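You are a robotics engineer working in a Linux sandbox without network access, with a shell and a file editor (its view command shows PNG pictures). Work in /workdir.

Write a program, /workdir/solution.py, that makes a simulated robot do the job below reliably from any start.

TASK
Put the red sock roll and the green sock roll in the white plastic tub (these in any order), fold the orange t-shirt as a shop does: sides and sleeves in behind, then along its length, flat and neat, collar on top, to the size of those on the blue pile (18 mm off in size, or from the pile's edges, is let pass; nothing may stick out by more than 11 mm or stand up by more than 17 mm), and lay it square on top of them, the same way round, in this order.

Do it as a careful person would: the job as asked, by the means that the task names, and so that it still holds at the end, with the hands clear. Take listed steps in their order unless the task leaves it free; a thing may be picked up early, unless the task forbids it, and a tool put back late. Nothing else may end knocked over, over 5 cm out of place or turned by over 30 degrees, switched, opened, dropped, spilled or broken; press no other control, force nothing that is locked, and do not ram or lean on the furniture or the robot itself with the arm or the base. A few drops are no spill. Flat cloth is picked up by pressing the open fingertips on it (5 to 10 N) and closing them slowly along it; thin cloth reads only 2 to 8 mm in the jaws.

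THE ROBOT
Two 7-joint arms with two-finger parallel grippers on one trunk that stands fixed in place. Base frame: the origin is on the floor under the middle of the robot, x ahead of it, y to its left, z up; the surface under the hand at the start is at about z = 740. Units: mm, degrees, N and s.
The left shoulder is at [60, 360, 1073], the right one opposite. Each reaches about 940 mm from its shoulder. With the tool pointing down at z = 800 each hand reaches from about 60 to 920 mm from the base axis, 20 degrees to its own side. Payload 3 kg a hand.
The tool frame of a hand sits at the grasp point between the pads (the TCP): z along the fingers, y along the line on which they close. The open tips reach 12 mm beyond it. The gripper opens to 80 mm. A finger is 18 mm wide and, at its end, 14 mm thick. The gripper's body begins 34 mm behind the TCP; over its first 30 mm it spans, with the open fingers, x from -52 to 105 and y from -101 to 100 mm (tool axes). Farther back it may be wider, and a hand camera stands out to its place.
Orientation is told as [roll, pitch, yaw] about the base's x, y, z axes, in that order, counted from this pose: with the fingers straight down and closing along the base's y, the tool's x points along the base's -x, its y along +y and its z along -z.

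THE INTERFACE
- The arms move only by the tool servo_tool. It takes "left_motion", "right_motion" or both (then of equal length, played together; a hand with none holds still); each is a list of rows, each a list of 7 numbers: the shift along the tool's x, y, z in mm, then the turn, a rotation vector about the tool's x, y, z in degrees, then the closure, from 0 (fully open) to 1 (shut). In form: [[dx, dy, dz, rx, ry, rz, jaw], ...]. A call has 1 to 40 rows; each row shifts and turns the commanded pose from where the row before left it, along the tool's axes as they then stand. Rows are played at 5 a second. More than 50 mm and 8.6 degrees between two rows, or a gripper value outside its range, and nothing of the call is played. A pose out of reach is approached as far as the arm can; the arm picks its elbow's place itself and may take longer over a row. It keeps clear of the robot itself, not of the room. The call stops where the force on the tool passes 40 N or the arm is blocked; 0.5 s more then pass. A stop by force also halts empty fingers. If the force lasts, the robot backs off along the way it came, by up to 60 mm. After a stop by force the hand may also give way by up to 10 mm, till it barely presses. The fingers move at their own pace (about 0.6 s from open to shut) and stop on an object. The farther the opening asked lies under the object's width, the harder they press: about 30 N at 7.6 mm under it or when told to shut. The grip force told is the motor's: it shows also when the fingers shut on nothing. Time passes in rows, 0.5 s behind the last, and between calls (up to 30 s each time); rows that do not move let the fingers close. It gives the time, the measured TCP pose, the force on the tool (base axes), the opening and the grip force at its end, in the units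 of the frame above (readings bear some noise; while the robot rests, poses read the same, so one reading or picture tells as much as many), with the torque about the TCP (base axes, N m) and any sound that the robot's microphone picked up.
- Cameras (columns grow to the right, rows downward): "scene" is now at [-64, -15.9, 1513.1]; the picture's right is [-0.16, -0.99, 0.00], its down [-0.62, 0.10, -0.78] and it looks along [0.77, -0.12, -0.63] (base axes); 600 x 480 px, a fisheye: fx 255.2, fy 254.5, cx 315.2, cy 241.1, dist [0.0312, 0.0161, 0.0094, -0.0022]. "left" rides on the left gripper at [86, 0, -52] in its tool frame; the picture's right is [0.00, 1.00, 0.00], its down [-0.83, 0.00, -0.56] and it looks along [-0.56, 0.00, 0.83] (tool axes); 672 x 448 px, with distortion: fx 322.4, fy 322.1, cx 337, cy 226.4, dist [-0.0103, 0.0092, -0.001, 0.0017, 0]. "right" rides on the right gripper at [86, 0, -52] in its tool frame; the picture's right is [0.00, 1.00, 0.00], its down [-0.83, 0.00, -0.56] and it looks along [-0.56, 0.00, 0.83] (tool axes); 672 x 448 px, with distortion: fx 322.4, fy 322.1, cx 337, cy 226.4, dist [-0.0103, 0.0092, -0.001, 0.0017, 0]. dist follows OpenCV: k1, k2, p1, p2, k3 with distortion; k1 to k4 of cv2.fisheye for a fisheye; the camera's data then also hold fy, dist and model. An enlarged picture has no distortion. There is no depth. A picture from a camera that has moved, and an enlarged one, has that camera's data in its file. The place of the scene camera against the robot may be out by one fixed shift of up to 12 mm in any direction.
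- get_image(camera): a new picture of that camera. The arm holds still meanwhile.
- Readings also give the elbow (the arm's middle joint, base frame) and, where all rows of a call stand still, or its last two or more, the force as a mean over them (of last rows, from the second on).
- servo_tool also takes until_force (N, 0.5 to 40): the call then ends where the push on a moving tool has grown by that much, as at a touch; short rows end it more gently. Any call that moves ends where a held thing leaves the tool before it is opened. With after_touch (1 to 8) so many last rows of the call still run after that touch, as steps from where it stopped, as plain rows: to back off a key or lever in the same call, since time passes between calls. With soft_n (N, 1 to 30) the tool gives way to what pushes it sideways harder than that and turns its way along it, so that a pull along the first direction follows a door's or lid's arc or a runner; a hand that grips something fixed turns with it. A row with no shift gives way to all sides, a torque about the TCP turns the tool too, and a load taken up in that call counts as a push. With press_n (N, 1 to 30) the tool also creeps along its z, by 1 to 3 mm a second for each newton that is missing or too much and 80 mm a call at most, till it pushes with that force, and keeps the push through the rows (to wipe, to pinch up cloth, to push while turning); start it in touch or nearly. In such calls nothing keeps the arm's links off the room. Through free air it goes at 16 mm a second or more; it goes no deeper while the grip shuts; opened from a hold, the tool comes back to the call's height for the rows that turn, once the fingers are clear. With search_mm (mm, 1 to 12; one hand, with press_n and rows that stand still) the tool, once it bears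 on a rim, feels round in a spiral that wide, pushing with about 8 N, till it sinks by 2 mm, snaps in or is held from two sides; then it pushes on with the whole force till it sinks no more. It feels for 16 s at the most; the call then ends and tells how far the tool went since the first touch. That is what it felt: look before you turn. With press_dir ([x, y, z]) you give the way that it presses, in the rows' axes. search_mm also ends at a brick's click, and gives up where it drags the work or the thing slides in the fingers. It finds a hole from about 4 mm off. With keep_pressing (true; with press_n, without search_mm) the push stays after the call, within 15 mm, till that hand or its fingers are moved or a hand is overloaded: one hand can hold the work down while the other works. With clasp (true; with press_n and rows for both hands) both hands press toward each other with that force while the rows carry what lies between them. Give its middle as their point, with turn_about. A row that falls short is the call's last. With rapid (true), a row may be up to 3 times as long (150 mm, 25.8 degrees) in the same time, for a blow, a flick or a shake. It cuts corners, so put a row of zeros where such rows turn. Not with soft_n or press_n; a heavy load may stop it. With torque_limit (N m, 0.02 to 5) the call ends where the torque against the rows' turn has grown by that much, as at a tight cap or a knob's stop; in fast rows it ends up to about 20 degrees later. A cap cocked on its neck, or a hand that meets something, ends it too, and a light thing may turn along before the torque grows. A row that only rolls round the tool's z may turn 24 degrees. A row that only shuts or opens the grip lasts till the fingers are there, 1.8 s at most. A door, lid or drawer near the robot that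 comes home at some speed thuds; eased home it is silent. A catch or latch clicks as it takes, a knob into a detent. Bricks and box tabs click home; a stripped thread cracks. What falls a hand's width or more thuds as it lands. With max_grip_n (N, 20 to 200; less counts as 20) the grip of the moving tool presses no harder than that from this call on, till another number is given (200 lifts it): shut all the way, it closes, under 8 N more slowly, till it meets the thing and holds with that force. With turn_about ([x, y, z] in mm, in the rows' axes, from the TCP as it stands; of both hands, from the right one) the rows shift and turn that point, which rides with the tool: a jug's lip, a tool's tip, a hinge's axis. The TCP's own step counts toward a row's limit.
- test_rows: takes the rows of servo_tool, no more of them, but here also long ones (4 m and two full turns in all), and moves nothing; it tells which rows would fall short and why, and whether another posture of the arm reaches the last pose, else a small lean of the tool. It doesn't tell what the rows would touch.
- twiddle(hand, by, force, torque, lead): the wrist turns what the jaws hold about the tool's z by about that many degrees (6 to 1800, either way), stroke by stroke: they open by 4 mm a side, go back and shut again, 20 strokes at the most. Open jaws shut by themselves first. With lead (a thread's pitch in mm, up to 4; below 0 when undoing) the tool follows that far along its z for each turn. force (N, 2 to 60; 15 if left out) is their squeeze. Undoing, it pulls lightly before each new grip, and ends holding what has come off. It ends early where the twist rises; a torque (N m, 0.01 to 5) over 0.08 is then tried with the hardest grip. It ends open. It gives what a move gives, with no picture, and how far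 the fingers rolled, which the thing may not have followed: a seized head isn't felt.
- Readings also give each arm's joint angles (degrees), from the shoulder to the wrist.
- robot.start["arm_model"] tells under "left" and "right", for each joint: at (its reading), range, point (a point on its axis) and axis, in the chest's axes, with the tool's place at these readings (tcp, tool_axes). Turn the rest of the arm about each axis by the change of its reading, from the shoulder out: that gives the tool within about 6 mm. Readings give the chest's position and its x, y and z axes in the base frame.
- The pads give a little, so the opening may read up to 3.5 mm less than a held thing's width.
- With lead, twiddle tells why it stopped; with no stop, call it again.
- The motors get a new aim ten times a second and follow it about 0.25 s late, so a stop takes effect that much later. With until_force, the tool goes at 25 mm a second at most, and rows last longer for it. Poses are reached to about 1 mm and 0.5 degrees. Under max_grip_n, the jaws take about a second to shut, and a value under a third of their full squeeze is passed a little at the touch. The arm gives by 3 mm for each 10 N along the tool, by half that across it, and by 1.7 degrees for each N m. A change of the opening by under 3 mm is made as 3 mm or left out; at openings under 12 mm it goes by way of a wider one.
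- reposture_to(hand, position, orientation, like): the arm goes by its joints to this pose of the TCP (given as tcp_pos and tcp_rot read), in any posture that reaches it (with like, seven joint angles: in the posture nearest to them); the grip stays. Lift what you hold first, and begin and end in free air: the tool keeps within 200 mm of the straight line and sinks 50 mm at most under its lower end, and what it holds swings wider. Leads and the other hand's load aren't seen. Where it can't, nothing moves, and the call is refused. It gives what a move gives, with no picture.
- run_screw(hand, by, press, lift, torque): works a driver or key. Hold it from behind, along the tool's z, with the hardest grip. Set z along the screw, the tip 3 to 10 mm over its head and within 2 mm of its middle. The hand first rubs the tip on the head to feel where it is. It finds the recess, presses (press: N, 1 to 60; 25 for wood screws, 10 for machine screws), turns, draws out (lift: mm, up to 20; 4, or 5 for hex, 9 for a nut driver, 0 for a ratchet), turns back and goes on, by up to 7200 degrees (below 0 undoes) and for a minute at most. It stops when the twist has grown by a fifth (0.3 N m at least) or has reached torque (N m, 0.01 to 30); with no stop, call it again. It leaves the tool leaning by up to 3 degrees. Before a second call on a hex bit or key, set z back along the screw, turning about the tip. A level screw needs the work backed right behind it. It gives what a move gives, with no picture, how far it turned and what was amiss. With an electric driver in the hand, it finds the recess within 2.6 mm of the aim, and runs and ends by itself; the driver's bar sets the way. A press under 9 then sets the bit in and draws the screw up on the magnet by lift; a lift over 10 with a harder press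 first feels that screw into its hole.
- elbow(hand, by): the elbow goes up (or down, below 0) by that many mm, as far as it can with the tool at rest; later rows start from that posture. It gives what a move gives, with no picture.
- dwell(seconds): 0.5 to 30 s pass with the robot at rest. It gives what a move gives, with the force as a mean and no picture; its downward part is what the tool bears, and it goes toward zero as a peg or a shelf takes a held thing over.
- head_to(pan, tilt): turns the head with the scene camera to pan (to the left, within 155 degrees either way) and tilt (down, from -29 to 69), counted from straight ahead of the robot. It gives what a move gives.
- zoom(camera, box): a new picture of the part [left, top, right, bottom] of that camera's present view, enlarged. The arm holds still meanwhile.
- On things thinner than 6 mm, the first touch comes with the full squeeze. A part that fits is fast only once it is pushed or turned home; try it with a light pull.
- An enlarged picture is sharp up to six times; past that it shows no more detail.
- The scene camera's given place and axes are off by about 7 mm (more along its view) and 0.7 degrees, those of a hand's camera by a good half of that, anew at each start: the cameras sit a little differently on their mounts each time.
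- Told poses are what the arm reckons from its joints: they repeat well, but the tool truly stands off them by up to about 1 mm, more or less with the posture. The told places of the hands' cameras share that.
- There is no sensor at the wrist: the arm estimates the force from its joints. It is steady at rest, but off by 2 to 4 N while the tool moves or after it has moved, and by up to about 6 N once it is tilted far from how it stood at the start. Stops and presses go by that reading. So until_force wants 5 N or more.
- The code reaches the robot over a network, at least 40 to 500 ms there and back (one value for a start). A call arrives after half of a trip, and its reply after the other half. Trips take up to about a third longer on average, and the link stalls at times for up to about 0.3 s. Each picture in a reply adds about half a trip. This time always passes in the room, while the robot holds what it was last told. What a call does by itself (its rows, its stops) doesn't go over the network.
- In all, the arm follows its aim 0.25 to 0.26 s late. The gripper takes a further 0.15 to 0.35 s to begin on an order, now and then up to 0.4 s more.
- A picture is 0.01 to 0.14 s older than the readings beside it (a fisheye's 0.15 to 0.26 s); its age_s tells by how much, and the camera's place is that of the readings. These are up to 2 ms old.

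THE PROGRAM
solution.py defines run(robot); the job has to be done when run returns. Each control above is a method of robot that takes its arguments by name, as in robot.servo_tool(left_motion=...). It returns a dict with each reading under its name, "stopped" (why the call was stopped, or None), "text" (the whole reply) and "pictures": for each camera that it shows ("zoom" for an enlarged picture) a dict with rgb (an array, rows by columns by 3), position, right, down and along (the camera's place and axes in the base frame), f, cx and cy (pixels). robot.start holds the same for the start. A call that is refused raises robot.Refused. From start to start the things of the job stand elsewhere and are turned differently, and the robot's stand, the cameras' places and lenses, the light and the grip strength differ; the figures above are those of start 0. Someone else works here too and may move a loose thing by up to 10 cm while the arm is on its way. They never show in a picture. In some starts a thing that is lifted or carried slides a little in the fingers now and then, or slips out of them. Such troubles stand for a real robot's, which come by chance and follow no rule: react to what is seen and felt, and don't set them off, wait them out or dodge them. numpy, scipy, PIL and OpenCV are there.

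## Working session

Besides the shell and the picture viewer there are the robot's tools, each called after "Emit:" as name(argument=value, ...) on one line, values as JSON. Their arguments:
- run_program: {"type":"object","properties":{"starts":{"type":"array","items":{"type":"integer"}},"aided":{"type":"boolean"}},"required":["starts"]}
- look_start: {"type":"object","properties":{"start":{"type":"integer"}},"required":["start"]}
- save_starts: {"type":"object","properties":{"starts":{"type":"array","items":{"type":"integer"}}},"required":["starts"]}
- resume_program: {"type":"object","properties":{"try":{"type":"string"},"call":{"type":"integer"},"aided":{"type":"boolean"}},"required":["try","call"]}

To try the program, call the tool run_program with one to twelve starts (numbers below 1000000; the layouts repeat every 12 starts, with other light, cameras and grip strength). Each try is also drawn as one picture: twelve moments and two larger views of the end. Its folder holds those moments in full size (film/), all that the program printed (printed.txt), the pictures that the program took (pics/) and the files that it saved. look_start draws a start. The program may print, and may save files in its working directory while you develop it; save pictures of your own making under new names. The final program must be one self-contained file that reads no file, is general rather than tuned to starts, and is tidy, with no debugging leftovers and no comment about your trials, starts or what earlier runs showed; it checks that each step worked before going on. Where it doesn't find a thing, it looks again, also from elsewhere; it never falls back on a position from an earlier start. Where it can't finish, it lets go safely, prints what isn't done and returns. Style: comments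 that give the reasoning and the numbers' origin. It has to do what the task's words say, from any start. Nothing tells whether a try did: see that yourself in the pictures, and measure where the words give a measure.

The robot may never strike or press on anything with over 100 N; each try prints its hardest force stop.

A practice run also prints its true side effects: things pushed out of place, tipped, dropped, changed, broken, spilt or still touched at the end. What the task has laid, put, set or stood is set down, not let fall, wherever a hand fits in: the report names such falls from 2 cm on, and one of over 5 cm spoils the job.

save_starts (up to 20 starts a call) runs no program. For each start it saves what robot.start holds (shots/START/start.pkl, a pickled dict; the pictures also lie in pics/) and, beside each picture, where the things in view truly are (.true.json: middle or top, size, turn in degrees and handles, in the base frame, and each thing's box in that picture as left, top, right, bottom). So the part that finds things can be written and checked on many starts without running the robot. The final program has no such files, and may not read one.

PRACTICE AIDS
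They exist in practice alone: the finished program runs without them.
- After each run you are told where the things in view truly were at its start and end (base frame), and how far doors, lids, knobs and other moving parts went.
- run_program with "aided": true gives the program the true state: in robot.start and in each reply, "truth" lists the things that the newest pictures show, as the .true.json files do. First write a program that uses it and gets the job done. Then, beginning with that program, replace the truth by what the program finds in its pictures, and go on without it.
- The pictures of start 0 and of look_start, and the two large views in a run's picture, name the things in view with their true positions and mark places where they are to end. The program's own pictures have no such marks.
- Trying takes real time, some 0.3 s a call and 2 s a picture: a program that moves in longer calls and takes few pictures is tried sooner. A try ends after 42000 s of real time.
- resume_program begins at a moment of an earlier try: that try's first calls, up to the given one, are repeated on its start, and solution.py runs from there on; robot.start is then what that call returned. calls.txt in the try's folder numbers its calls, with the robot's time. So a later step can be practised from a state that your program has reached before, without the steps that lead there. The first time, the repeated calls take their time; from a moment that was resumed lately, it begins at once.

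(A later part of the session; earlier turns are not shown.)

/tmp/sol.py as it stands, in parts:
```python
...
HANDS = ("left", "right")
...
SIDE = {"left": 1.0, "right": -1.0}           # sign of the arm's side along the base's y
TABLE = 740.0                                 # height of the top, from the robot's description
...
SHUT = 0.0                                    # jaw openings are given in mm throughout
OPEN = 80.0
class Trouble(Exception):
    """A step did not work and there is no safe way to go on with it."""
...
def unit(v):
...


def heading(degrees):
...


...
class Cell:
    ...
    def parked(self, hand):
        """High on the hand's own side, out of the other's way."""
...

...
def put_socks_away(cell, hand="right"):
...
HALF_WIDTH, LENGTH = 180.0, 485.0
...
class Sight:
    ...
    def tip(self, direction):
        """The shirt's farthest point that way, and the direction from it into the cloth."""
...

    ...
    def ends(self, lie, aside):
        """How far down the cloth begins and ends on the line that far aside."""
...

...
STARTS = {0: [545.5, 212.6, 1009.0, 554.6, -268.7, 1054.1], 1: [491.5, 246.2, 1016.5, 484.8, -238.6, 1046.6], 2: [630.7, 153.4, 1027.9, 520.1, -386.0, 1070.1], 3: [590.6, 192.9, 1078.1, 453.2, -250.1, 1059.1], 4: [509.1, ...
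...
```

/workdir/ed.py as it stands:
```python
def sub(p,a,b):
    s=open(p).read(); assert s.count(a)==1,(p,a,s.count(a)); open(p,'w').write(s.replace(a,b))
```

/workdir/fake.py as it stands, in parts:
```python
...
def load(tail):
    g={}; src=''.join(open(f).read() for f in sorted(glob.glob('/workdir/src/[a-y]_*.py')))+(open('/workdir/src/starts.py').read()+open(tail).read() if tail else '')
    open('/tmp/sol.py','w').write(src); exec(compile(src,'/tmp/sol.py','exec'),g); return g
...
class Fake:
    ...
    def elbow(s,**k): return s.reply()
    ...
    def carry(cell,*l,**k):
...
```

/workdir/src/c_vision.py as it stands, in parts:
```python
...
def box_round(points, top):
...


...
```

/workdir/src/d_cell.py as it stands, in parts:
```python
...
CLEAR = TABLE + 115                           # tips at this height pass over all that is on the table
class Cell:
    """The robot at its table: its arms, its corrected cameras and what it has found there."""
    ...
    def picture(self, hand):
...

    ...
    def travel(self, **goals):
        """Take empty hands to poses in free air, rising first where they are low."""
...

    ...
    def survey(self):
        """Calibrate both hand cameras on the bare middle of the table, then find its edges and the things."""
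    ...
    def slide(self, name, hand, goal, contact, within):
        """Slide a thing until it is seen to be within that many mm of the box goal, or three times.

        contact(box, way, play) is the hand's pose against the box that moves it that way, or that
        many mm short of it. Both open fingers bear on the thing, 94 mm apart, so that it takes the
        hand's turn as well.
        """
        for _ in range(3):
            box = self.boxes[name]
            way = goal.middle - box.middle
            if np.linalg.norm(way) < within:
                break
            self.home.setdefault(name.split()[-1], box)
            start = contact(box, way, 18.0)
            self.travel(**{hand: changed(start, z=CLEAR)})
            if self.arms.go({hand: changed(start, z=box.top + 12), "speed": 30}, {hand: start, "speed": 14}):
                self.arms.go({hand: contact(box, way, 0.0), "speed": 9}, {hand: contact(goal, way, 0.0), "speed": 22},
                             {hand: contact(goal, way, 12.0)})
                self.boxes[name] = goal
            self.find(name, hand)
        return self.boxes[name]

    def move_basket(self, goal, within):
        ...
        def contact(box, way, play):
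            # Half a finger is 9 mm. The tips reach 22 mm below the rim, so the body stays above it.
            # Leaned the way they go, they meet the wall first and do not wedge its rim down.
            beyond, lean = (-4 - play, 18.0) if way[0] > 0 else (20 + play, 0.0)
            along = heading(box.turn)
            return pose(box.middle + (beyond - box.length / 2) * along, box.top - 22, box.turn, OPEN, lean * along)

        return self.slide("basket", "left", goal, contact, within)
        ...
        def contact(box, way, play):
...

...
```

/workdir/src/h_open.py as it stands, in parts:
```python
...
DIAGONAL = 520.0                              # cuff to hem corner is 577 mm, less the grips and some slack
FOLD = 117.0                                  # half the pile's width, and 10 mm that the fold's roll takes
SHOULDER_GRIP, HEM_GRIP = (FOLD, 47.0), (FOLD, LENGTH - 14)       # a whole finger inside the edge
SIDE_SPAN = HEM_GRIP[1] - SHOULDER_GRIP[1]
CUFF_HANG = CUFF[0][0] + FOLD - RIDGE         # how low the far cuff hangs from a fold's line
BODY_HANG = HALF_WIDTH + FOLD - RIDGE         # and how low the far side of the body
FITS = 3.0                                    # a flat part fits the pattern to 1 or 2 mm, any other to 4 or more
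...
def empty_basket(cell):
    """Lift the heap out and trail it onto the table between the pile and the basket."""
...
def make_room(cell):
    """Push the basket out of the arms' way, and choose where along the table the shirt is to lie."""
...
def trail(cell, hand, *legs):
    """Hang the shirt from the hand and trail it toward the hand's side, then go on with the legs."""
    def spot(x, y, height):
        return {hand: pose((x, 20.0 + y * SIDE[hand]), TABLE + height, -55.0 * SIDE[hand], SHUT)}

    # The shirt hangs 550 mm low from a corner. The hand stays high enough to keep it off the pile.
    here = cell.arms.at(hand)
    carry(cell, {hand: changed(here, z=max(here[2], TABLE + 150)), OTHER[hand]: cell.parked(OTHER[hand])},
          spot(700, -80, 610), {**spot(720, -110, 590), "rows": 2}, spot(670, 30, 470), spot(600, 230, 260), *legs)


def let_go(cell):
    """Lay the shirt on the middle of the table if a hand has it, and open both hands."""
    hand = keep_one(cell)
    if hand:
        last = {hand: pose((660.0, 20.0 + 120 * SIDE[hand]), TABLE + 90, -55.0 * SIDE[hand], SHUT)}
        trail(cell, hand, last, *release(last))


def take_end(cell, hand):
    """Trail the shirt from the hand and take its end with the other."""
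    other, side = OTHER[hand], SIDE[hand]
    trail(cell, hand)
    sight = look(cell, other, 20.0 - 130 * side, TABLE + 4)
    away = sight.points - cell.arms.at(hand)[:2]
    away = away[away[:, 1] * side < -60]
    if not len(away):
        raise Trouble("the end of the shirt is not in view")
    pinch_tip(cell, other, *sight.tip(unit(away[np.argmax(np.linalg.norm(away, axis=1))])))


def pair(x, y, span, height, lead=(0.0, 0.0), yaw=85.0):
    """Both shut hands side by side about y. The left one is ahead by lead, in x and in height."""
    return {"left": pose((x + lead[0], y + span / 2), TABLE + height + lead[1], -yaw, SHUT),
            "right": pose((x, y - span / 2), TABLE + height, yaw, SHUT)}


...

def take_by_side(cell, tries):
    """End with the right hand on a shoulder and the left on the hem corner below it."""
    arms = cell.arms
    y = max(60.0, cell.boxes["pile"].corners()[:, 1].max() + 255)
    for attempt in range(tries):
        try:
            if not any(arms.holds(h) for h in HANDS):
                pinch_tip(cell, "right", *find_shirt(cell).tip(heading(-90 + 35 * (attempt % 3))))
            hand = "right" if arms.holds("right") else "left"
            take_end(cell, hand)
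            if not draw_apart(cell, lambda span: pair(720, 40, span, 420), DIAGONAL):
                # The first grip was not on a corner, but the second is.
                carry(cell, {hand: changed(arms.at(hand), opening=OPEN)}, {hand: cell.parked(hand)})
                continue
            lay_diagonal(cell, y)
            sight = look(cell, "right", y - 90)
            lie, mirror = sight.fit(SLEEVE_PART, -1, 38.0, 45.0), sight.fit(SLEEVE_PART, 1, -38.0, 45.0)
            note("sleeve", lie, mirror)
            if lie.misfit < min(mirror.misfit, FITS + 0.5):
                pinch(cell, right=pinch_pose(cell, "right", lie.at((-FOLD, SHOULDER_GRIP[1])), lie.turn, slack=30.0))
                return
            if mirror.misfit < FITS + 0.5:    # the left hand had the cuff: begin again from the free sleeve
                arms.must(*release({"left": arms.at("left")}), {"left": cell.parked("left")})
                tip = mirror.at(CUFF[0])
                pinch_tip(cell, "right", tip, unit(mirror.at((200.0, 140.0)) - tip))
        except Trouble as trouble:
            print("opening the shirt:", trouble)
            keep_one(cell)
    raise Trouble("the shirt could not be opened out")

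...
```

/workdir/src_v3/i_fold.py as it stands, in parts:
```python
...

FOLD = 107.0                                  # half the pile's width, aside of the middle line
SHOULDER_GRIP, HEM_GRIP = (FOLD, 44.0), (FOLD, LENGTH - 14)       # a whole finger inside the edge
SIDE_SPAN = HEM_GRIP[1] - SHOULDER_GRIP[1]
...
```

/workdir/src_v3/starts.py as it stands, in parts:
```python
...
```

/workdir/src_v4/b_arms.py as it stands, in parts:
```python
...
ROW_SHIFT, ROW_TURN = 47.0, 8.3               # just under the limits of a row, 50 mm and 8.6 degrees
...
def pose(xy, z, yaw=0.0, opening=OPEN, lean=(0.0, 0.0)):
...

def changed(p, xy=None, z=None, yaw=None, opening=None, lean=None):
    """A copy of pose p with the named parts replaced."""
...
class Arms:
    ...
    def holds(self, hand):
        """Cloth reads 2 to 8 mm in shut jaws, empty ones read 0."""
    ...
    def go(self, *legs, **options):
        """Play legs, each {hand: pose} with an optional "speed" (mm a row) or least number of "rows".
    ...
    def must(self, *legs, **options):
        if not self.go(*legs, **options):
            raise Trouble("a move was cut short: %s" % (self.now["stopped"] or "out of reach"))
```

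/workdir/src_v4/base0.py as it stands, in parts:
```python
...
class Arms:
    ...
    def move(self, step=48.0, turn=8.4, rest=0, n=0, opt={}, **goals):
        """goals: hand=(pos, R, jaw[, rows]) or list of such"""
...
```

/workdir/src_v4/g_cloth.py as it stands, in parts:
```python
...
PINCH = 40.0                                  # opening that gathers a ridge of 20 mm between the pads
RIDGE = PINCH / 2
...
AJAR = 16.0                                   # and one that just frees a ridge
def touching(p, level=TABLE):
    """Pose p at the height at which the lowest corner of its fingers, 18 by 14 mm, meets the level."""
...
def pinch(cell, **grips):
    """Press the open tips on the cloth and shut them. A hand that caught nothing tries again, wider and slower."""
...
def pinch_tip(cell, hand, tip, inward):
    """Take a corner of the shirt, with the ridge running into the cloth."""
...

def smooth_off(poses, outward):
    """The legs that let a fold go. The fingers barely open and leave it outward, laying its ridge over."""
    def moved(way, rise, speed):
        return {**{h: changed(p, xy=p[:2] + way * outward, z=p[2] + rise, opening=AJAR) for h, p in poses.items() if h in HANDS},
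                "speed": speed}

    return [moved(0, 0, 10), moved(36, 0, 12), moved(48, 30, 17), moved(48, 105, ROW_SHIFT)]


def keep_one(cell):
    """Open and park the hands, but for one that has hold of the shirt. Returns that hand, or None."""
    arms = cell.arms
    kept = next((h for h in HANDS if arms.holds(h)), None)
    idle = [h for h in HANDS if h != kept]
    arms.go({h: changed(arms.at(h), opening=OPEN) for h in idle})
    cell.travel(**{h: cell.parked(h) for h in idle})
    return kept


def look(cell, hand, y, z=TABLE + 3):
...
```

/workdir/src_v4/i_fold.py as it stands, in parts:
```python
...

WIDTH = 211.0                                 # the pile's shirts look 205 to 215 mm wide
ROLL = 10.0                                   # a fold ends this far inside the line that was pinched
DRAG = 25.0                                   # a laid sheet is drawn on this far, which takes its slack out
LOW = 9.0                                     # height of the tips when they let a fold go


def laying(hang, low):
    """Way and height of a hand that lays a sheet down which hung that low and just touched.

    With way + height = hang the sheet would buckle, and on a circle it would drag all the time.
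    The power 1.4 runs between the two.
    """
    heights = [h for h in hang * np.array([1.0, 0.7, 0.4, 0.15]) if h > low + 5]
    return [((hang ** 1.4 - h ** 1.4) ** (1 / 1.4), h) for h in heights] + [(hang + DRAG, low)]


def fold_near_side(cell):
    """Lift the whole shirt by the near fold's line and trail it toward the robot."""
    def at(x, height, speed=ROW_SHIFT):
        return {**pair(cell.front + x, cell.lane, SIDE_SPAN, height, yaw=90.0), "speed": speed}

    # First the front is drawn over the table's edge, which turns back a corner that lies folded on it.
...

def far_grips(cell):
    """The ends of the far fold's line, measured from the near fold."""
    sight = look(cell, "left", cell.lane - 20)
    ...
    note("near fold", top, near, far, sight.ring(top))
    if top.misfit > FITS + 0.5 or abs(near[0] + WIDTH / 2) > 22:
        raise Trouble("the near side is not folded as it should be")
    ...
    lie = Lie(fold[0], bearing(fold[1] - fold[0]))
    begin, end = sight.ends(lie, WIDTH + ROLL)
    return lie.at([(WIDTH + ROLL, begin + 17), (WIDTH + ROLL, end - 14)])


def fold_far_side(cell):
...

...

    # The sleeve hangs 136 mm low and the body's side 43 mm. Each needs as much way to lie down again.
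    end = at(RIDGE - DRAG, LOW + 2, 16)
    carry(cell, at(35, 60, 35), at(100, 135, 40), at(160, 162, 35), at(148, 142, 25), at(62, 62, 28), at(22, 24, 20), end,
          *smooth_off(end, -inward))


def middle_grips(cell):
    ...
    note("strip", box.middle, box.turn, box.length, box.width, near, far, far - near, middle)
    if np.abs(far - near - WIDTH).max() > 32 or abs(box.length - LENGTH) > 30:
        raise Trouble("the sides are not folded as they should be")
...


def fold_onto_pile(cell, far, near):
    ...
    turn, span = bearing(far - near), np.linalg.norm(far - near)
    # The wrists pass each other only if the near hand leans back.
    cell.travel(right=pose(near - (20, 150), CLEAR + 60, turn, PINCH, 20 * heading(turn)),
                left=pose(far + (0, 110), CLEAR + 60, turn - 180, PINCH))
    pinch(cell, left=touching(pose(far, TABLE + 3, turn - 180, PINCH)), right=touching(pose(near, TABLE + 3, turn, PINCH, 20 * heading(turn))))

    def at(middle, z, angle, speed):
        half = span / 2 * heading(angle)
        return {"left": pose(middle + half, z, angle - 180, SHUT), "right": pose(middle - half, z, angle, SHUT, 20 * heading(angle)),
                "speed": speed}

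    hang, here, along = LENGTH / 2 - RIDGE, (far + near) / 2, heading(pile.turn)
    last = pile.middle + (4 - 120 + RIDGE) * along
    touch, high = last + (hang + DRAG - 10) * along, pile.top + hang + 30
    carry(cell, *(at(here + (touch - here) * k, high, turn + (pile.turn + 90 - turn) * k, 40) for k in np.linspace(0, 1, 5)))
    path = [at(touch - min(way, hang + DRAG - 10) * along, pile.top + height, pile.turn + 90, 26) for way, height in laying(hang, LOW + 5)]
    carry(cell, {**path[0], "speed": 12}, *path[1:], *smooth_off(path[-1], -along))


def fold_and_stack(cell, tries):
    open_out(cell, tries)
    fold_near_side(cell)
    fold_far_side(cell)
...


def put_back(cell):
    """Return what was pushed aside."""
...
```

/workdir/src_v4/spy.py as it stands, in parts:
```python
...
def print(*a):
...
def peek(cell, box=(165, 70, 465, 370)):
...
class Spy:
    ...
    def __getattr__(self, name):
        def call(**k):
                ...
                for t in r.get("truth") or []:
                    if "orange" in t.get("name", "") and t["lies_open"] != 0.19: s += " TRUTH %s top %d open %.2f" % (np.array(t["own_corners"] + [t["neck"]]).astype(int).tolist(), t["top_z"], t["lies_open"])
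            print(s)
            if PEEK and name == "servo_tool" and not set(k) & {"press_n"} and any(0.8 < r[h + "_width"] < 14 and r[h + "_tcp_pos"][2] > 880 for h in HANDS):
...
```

```bash
cd /workdir; cp -r src src_v5; cat > /tmp/e.py <<'E'
import sys; sys.path.insert(0,'/workdir')
from ed import sub
sub('src/b_arms.py','''            raise Trouble("a move was cut short: %s" % (self.now["stopped"] or "out of reach"))
''','''            raise Trouble("a move was cut short: %s" % (self.now["stopped"] or "out of reach"))

    def raise_elbows(self):
        """The elbows drift from move to move. At their highest they leave the most room between the arms."""
        for hand in HANDS:
            self.now = self.robot.elbow(hand=hand, by=200)
''')
sub('src/d_cell.py','''                self.arms.go({hand: contact(box, way, 0.0), "speed": 9}, {hand: contact(goal, way, 0.0), "speed": 22},
                             {hand: contact(goal, way, 12.0)})
                self.boxes[name] = goal
''','''                stroke = {hand: contact(goal, way, 0.0), "speed": 22}
                # A light thing judders as it slides, which can trip the force stop on the way.
                if not self.arms.go({hand: contact(box, way, 0.0), "speed": 9}, stroke):
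                    self.arms.go(stroke)
                here = self.arms.at(hand)
                self.arms.go({hand: changed(here, xy=here[:2] - 12 * unit(way))})
                self.boxes[name] = goal
''')
sub('src/d_cell.py','''            # Leaned the way they go, they meet the wall first and do not wedge its rim down.
            beyond, lean = (-4 - play, 18.0) if way[0] > 0 else (20 + play, 0.0)
            along = heading(box.turn)
            return pose(box.middle + (beyond - box.length / 2) * along, box.top - 22, box.turn, OPEN, lean * along)
''','''            beyond = -7 - play if way[0] > 0 else 20 + play
            return pose(box.middle + (beyond - box.length / 2) * heading(box.turn), box.top - 22, box.turn)
''')
s=open('src/g_cloth.py').read()
a=s.index('def smooth_off'); b=s.index('def keep_one')
s=s[:a]+'''def ease_off(poses):
    """The legs that let a fold go. Fingers that barely open and rise slowly do not take it along."""
    ajar = {h: changed(p, opening=AJAR) for h, p in poses.items() if h in HANDS}
    return [ajar, {**{h: changed(p, z=p[2] + 40) for h, p in ajar.items()}, "speed": 14},
            {h: changed(p, z=p[2] + 105) for h, p in ajar.items()}]


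'''+s[b:]
open('src/g_cloth.py','w').write(s)
sub('src/h_open.py','''FOLD = 117.0                                  # half the pile's width, and 10 mm that the fold's roll takes
SHOULDER_GRIP, HEM_GRIP = (FOLD, 47.0), (FOLD, LENGTH - 14) ''','''FOLD = 107.0                                  # half the pile's width
SHOULDER_GRIP, HEM_GRIP = (FOLD, 44.0), (FOLD, LENGTH - 14) ''')
sub('src/h_open.py','''{**spot(720, -110, 590), "rows": 2}, spot(670, 30, 470), spot(600, 230, 260), *legs)''',
 '''{**spot(720, -110, 590), "rows": 2}, spot(690, 60, 480), spot(650, 220, 390), *legs)''')
sub('src/h_open.py','''        last = {hand: pose((660.0, 20.0 + 120 * SIDE[hand]), TABLE + 90, -55.0 * SIDE[hand], SHUT)}''',
'''        last = {hand: pose((660.0, 20.0 + 100 * SIDE[hand]), TABLE + 90, -55.0 * SIDE[hand], SHUT)}''')
s=open('src/h_open.py').read()
a=s.index('    trail(cell, hand)\n'); b=s.index('def pair')
s=s[:a]+'''    trail(cell, hand, {hand: pose((600.0, 20.0 + 330 * side), TABLE + 280, -55.0 * side, SHUT)})
    pinch_tip(cell, other, *look(cell, other, 20.0 - 80 * side, TABLE + 4).tip(heading(-100 * side)))


'''+s[b:]
open('src/h_open.py','w').write(s)
sub('src/h_open.py','min(mirror.misfit, FITS + 0.5)','min(mirror.misfit, FITS)')
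sub('src/h_open.py','if mirror.misfit < FITS + 0.5:    #','if mirror.misfit < FITS:          #')
sub('src/h_open.py','''    take_by_side(cell, tries)
''','''    cell.arms.raise_elbows()
    take_by_side(cell, tries)
''')

s=open('src/i_fold.py').read()
a=s.index('WIDTH = 211'); b=s.index('def far_grips')
s=s[:a]+'''WIDTH = 211.0                                 # the pile's shirts look 205 to 215 mm wide
PACKET = 236.0                                # and 228 to 244 mm long
ROLL = 8.0                                    # a fold that is let go rolls out this far beyond the tips
DRAG = 25.0                                   # a laid sheet is drawn on this far, which takes its slack out
LOW = 10.0                                    # height of the tips when they let a fold go
NEAR_END, FAR_DRAG, LONG_DRAG, LONG_PINCH = 35.0, 25.0, 25.0, PINCH


def fold_near_side(cell):
    """Lift the whole shirt by the near fold's line and trail it toward the robot."""
    def at(x, height, speed=ROW_SHIFT):
        return {**pair(cell.front + x, cell.lane, SIDE_SPAN, height, yaw=90.0), "speed": speed}

    # First the front is drawn over the table's edge, which turns back a corner that lies folded on it.
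    carry(cell, at(20, 220), at(-60, CUFF_HANG + 15), at(-60, 150), at(70, 80), at(270, 70, 40), at(370, CUFF_HANG + 12))
    # On a slope of 40 degrees every part, once it has touched, has more way left than it hung low.
    end = at(NEAR_END, LOW, 16)
    carry(cell, at(378, CUFF_HANG, 15), at(345, BODY_HANG, 32), at(NEAR_END + 31, 24, 32), end, *ease_off(end))


'''+s[b:]
open('src/i_fold.py','w').write(s)
sub('src/i_fold.py','''    begin, end = sight.ends(lie, WIDTH + ROLL)
    return lie.at([(WIDTH + ROLL, begin + 17), (WIDTH + ROLL, end - 14)])''','''    # The drag at the end of the fold draws the far edge out by more than the near fold follows.
    line = WIDTH - (FAR_DRAG - RIDGE + ROLL) + (FAR_DRAG - 7) / 2
    begin, end = sight.ends(lie, line)
    return lie.at([(line, begin + 17), (line, end - 14)])''')
sub('src/i_fold.py','''    end = at(RIDGE - DRAG, LOW + 2, 16)
    carry(cell, at(35, 60, 35), at(100, 135, 40), at(160, 162, 35), at(148, 142, 25), at(62, 62, 28), at(22, 24, 20), end,
          *smooth_off(end, -inward))''','''    end = at(RIDGE - FAR_DRAG, LOW + 1, 16)
    carry(cell, at(35, 60, 35), at(105, 140, 40), at(165, 168, 35), at(156, 148, 25), at(64, 62, 28), at(22, 24, 20), end, *ease_off(end))''')
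sub('src/i_fold.py','''    # The sleeve hangs 136 mm low and the body's side 43 mm.''','''    # The sleeve hangs 142 mm low and the body's side 49 mm.''')
s=open('src/i_fold.py').read()
a=s.index('    # The wrists pass each other'); b=s.index('def fold_and_stack')
s=s[:a]+'''    # The wrists pass each other only if the near hand leans back.
    cell.travel(right=pose(near - (20, 150), CLEAR + 60, turn, LONG_PINCH, 20 * heading(turn)),
                left=pose(far + (0, 110), CLEAR + 60, turn - 180, LONG_PINCH))
    cell.arms.raise_elbows()
    pinch(cell, left=touching(pose(far, TABLE + 3, turn - 180, LONG_PINCH)),
          right=touching(pose(near, TABLE + 3, turn, LONG_PINCH, 20 * heading(turn))))

    def at(middle, height, angle, speed):
        half, z = span / 2 * heading(angle), pile.top + height
        return {"left": pose(middle + half, z, angle - 180, SHUT), "right": pose(middle - half, z, angle, SHUT, 20 * heading(angle)),
                "speed": speed}

    hang, here, along, angle = (LENGTH - LONG_PINCH) / 2, (far + near) / 2, heading(pile.turn), pile.turn + 90
    last = pile.middle + (3 - PACKET / 2 + ROLL) * along
    touch = last + (hang + LONG_DRAG) * along
    carry(cell, *(at(here + (touch - here) * k, hang + 25, turn + (angle - turn) * k, 40) for k in np.linspace(0, 1, 5)))
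    end = at(last, LOW + 5, angle, 14)
    carry(cell, at(touch, hang, angle, 12), at(last + 28 * along, 30, angle, 26), end, *ease_off(end))


'''+s[b:]
open('src/i_fold.py','w').write(s)
E
python3 /tmp/e.py
cat > src/x10.py <<'E'


def note(what, *a):
    print(what, *[("[%s %.1f m%.1f]" % (x.origin, x.turn, x.misfit)) if isinstance(x, Lie) else np.round(x, 3) for x in a])

def which(robot):
    return min(STARTS, key=lambda n: np.linalg.norm(np.array(STARTS[n]) - np.r_[robot.start["left_tcp_pos"], robot.start["right_tcp_pos"]]))

def inspect(cell):
    pile = cell.boxes["pile"]
    sight = look(cell, "right", pile.middle[1], pile.top + 14)
    b = box_round(sight.points, 0); print("packet", b.middle, b.turn, b.length, b.width, "pile", pile.middle, pile.turn)
    cell.travel(right=pose(pile.middle + (30, 0), TABLE + 240, 0, OPEN, (-15, 0))); cell.picture("right")
    cell.travel(right=pose(pile.middle + (-20, -170), TABLE + 130, 90, OPEN, (0, 25))); cell.picture("right")
    cell.travel(right=pose(pile.middle + (-10, -70), TABLE + 363, 0, OPEN, (-10, 0)))

def run(robot):
    global NEAR_END, FAR_DRAG, LONG_DRAG, LONG_PINCH
    cell = Cell(robot); arms = cell.arms
    n = which(robot)
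    NEAR_END = (35.0, 22.0)[n % 2]; FAR_DRAG = (25.0, 16.0)[n // 2 % 2]; LONG_DRAG, LONG_PINCH = ((25.0, 40.0), (40.0, 40.0), (25.0, 30.0))[n // 4]
    print("variant", n, NEAR_END, FAR_DRAG, LONG_DRAG, LONG_PINCH)
    _look = look
    def look2(cell, hand, y, z=TABLE + 3):
        s = _look(cell, hand, y, z)
        if not any(arms.holds(h) for h in HANDS) and abs(y - cell.lane + 20) < 1: peek(cell, (235, 235, 385, 335))
        return s
    globals()["look"] = look2
    _carry = carry
    def carry2(cell, *legs, **k):
        r = _carry(cell, *legs, **k)
        if all(arms.holds(h) for h in HANDS) and np.linalg.norm(arms.at("left")[:2] - arms.at("right")[:2]) < 230:
            peek(cell, (290, 170, 470, 320))
        return r
    globals()["carry"] = carry2
    try:
        cell.survey()
        put_socks_away(cell)
        empty_basket(cell)
        make_room(cell); print("basket", cell.boxes["basket"].middle, cell.boxes["basket"].turn, "lane", cell.lane)
        fold_and_stack(cell, 2)
        inspect(cell)
    except (Trouble, Lost) as t:
        print("TROUBLE", t); peek(cell)
        return
    try:
        put_back(cell); print("back", {k: (b.middle, b.turn) for k, b in cell.boxes.items()}, {k: (b.middle, b.turn) for k, b in cell.home.items()})
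    except Trouble as t:
        print("TROUBLE", t)
E
python3 - <<'E'
import sys; sys.path.insert(0,'/workdir')
from ed import sub
sub('/workdir/src/spy.py','''t["top_z"], t["lies_open"])
''','''t["top_z"], t["lies_open"]) + (" CORNERS %s" % np.array(t["corners"]).astype(int).tolist() if t["lies_open"] < 0.65 else "")
                    if "blue" in t.get("name", "") and t["centre"][2] > 765: s += " BLUE %s %s" % (t["centre"][:2], t["yaw"])
''')
sub('/workdir/src/i_fold.py','np.abs(far - near - WIDTH).max() > 32','np.abs(far - near - WIDTH).max() > 45')
sub('/workdir/src/i_fold.py','abs(near[0] + WIDTH / 2) > 22','abs(near[0] + WIDTH / 2) > 30')
E
cat src/i_fold.py | sed -n 25,75p; (python3 fake.py src/x10.py 2 6 & python3 fake.py src/x10.py 5 11 > /tmp/f2.txt; wait; cat /tmp/f2.txt) 2>&1 | cut -c1-170
```

```text
    carry(cell, at(378, CUFF_HANG, 15), at(345, BODY_HANG, 32), at(NEAR_END + 31, 24, 32), end, *ease_off(end))


def far_grips(cell):
    """The ends of the far fold's line, measured from the near fold."""
    sight = look(cell, "left", cell.lane - 20)
    top = sight.fit(TOP_PART, 1, 90.0, 25.0)
    span = (60.0, LENGTH - 20)
    near, far = sight.edge(top, -1, *span), sight.edge(top, 1, 260.0, span[1])
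    note("near fold", top, near, far, sight.ring(top))
    if top.misfit > FITS + 0.5 or abs(near[0] + WIDTH / 2) > 30:
        raise Trouble("the near side is not folded as it should be")
    fold = top.at(np.c_[near, span])
    lie = Lie(fold[0], bearing(fold[1] - fold[0]))
    # The drag at the end of the fold draws the far edge out by more than the near fold follows.
    line = WIDTH - (FAR_DRAG - RIDGE + ROLL) + (FAR_DRAG - 7) / 2
    begin, end = sight.ends(lie, line)
    return lie.at([(line, begin + 17), (line, end - 14)])


def fold_far_side(cell):
    """Raise the far fold's line like a lid over the near fold, and tuck the far side under it."""
    right, left = far_grips(cell)
    pinch_line(cell, right, left)
    held, inward = {h: cell.arms.at(h) for h in HANDS}, across(unit(left - right))

    def at(way, height, speed):
        # The lean lifts the far end of the gripper's body over the basket's rim.
        return {**{h: changed(p, xy=p[:2] + way * inward, z=TABLE + height, lean=-8 * inward) for h, p in held.items()}, "speed": speed}

    # The sleeve hangs 142 mm low and the body's side 49 mm. Each needs as much way to lie down again.
    end = at(RIDGE - FAR_DRAG, LOW + 1, 16)
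    carry(cell, at(35, 60, 35), at(105, 140, 40), at(165, 168, 35), at(156, 148, 25), at(64, 62, 28), at(22, 24, 20), end, *ease_off(end))


def middle_grips(cell):
    """The far and the near grip for the fold across the strip."""
    sight = look(cell, "left", cell.lane - 20, TABLE + 7)
    box = box_round(sight.points, TABLE)
    lie = Lie(box.middle, 90 + wrap(box.turn - 90, 180))
    near, far = (sight.edge(lie, side, -190.0, 220.0) for side in (-1, 1))
    # The collar's tips are to end a little beyond the hem.
    middle = (sight.ends(lie, 0.0)[1] - box.length / 2) / 2 + 4
    note("strip", box.middle, box.turn, box.length, box.width, near, far, far - near, middle)
    if np.abs(far - near - WIDTH).max() > 45 or abs(box.length - LENGTH) > 30:
        raise Trouble("the sides are not folded as they should be")
    return lie.at([(far.mean() - 14, middle), (near.mean() + 20, middle)]), box


def fold_onto_pile(cell, far, near):
    """Lift the strip by its middle, turn it and trail both halves onto the pile, the collar's on top."""
===== 2
variant 2 35.0 16.0 25.0 40.0
>> slide basket [1052.  240.] t=43
basket [1051.  240.] 0.0 lane 128.0
>> take_end t=65
>> lay_diagonal t=88
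sleeve [[610.4 -81.4] 37.7 m0.5] [[552.7 245. ] -17.7 m4.3]
>> spread t=103
spread [[ 745.2 -130. ] 88.0 m0.5] [[ 744.  -128.1] 88.0 m0.4] 428.863 0.08
>> fold_near_side t=124
>> fold_far_side t=138
near fold [[ 667.5 -129.9] 90.0 m0.4] [-105.7 -105.7] [180.9 180.8] 0.08
strip [666.2 113.2] -90.0 483.0 213.0 [-104.3 -104.3] [104.3 104.3] [208.6 208.5] 4.0
>> slide pile [ 668. -253.] t=159
>> fold_onto_pile t=173
  !! hands 217 [ 558. -122.  921.] [ 569. -339.  925.]
packet [ 667.7 -253.5] 0.0 227.99996948242188 208.49996948242188 pile [ 669.2 -253.5] 0.0
>> slide basket [708. 198.] t=208
>> slide full pile [ 685. -526.] t=224
back {'basket': (array([708.6, 198.2]), 2.0825655460357666), 'pile': (array([ 669.2, -253.5]), 0.0), 'tub': (array([ 934.5, -455. ]), -85.95551490783691), 'full pile': (a
t=238
===== 6
variant 6 35.0 16.0 40.0 40.0
>> slide basket [1052.  466.] t=43
basket [1051.   465.8] 0.0 lane 171.49883120122678
>> take_end t=70
>> lay_diagonal t=93
sleeve [[610.1   7.7] 37.5 m2.2] [[536.6 191.5] 6.5 m5.9]
>> spread t=108
spread [[745.2 -86.5] 88.0 m0.5] [[743.9 -84.6] 87.9 m0.4] 428.864 0.08
>> fold_near_side t=129
>> fold_far_side t=143
near fold [[667.6 -86.4] 90.0 m0.4] [-105.7 -105.7] [180.9 180.8] 0.08
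strip [666.2 156.8] -90.0 483.0 213.0 [-104.3 -104.3] [104.3 104.3] [208.6 208.5] 4.0
>> fold_onto_pile t=165
  !! hands 218 [586. -85. 922.] [ 600. -302.  926.]
packet [ 698.9 -215. ] 1.123302698135376 228.86805725097656 209.25416564941406 pile [ 700.7 -215. ] 0.971021831035614
>> slide basket [713. 466.] t=200
back {'basket': (array([713.8, 465.9]), -3.0664901733398438), 'pile': (array([ 700.7, -215. ]), 0.971021831035614), 'tub': (array([ 933.8, -177.4]), -82.87498331069946)} 
t=215
===== 5
variant 5 22.0 25.0 40.0 40.0
>> slide basket [1053.  263.] t=43
basket [1051.8  262.5] 0.0 lane 132.5
>> take_end t=65
>> lay_diagonal t=88
sleeve [[610.4 -81.4] 37.7 m0.5] [[552.7 245. ] -17.7 m4.3]
>> spread t=103
spread [[ 745.2 -125.5] 88.0 m0.5] [[ 744.  -123.6] 88.0 m0.4] 428.869 0.08
>> fold_near_side t=124
>> fold_far_side t=138
near fold [[ 667.6 -125.4] 90.0 m0.4] [-105.7 -105.7] [180.9 180.8] 0.08
strip [666.2 117.8] -90.0 483.0 213.0 [-104.3 -104.3] [104.3 104.3] [208.6 208.5] 4.0
>> slide pile [ 668. -249.] t=159
>> fold_onto_pile t=173
  !! hands 217 [ 558. -118.  921.] [ 569. -335.  925.]
packet [ 667.7 -249. ] 0.0 227.99996948242188 208.49996948242188 pile [ 669.2 -249. ] 0.0
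>> slide basket [735. 263.] t=208
>> slide full pile [ 684. -414.] t=223
back {'basket': (array([735.2, 262.8]), -8.004722595214844), 'pile': (array([ 669.2, -249. ]), 0.0), 'tub': (array([ 919.3, -367.6]), 77.79953002929688), 'full pile': (ar
t=237
===== 11
variant 11 22.0 16.0 25.0 30.0
>> slide basket [1052.  240.] t=43
basket [1051.8  240. ] 0.0 lane 132.5
>> take_end t=66
>> lay_diagonal t=89
sleeve [[610.4 -81.4] 37.7 m0.5] [[552.7 245. ] -17.7 m4.3]
>> spread t=104
spread [[ 745.2 -125.5] 88.0 m0.5] [[ 744.  -123.6] 88.0 m0.4] 428.869 0.08
>> fold_near_side t=125
>> fold_far_side t=138
near fold [[ 667.6 -125.4] 90.0 m0.4] [-105.7 -105.7] [180.9 180.8] 0.08
strip [666.2 117.8] -90.0 483.0 213.0 [-104.3 -104.3] [104.3 104.3] [208.6 208.5] 4.0
>> slide pile [ 668. -249.] t=160
>> fold_onto_pile t=174
  !! hands 217 [ 558. -118.  921.] [ 569. -335.  925.]
packet [ 667.7 -249. ] 0.0 227.99996948242188 208.49996948242188 pile [ 669.2 -249. ] 0.0
>> slide basket [721. 227.] t=209
>> slide full pile [ 682. -510.] t=224
back {'basket': (array([721.4, 227. ]), -4.0856170654296875), 'pile': (array([ 669.2, -249. ]), 0.0), 'tub': (array([ 939.8, -439.8]), -82.40535640716553), 'full pile': (
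t=239
```

```bash
cd /workdir; python3 - <<'E'
import sys; sys.path.insert(0,'/workdir')
from ed import sub
sub('/workdir/src/i_fold.py','''    carry(cell, at(touch, hang, angle, 12), at(last + 28 * along, 30, angle, 26), end, *ease_off(end))
''','''    carry(cell, at(touch, hang, angle, 12), at(last + 28 * along, 30, angle, 26), end, *ease_off(end))
    cell.travel(left=cell.parked("left"))
''')
E
./build.sh src/starts.py src/x10.py
```

```text
(no output)
```

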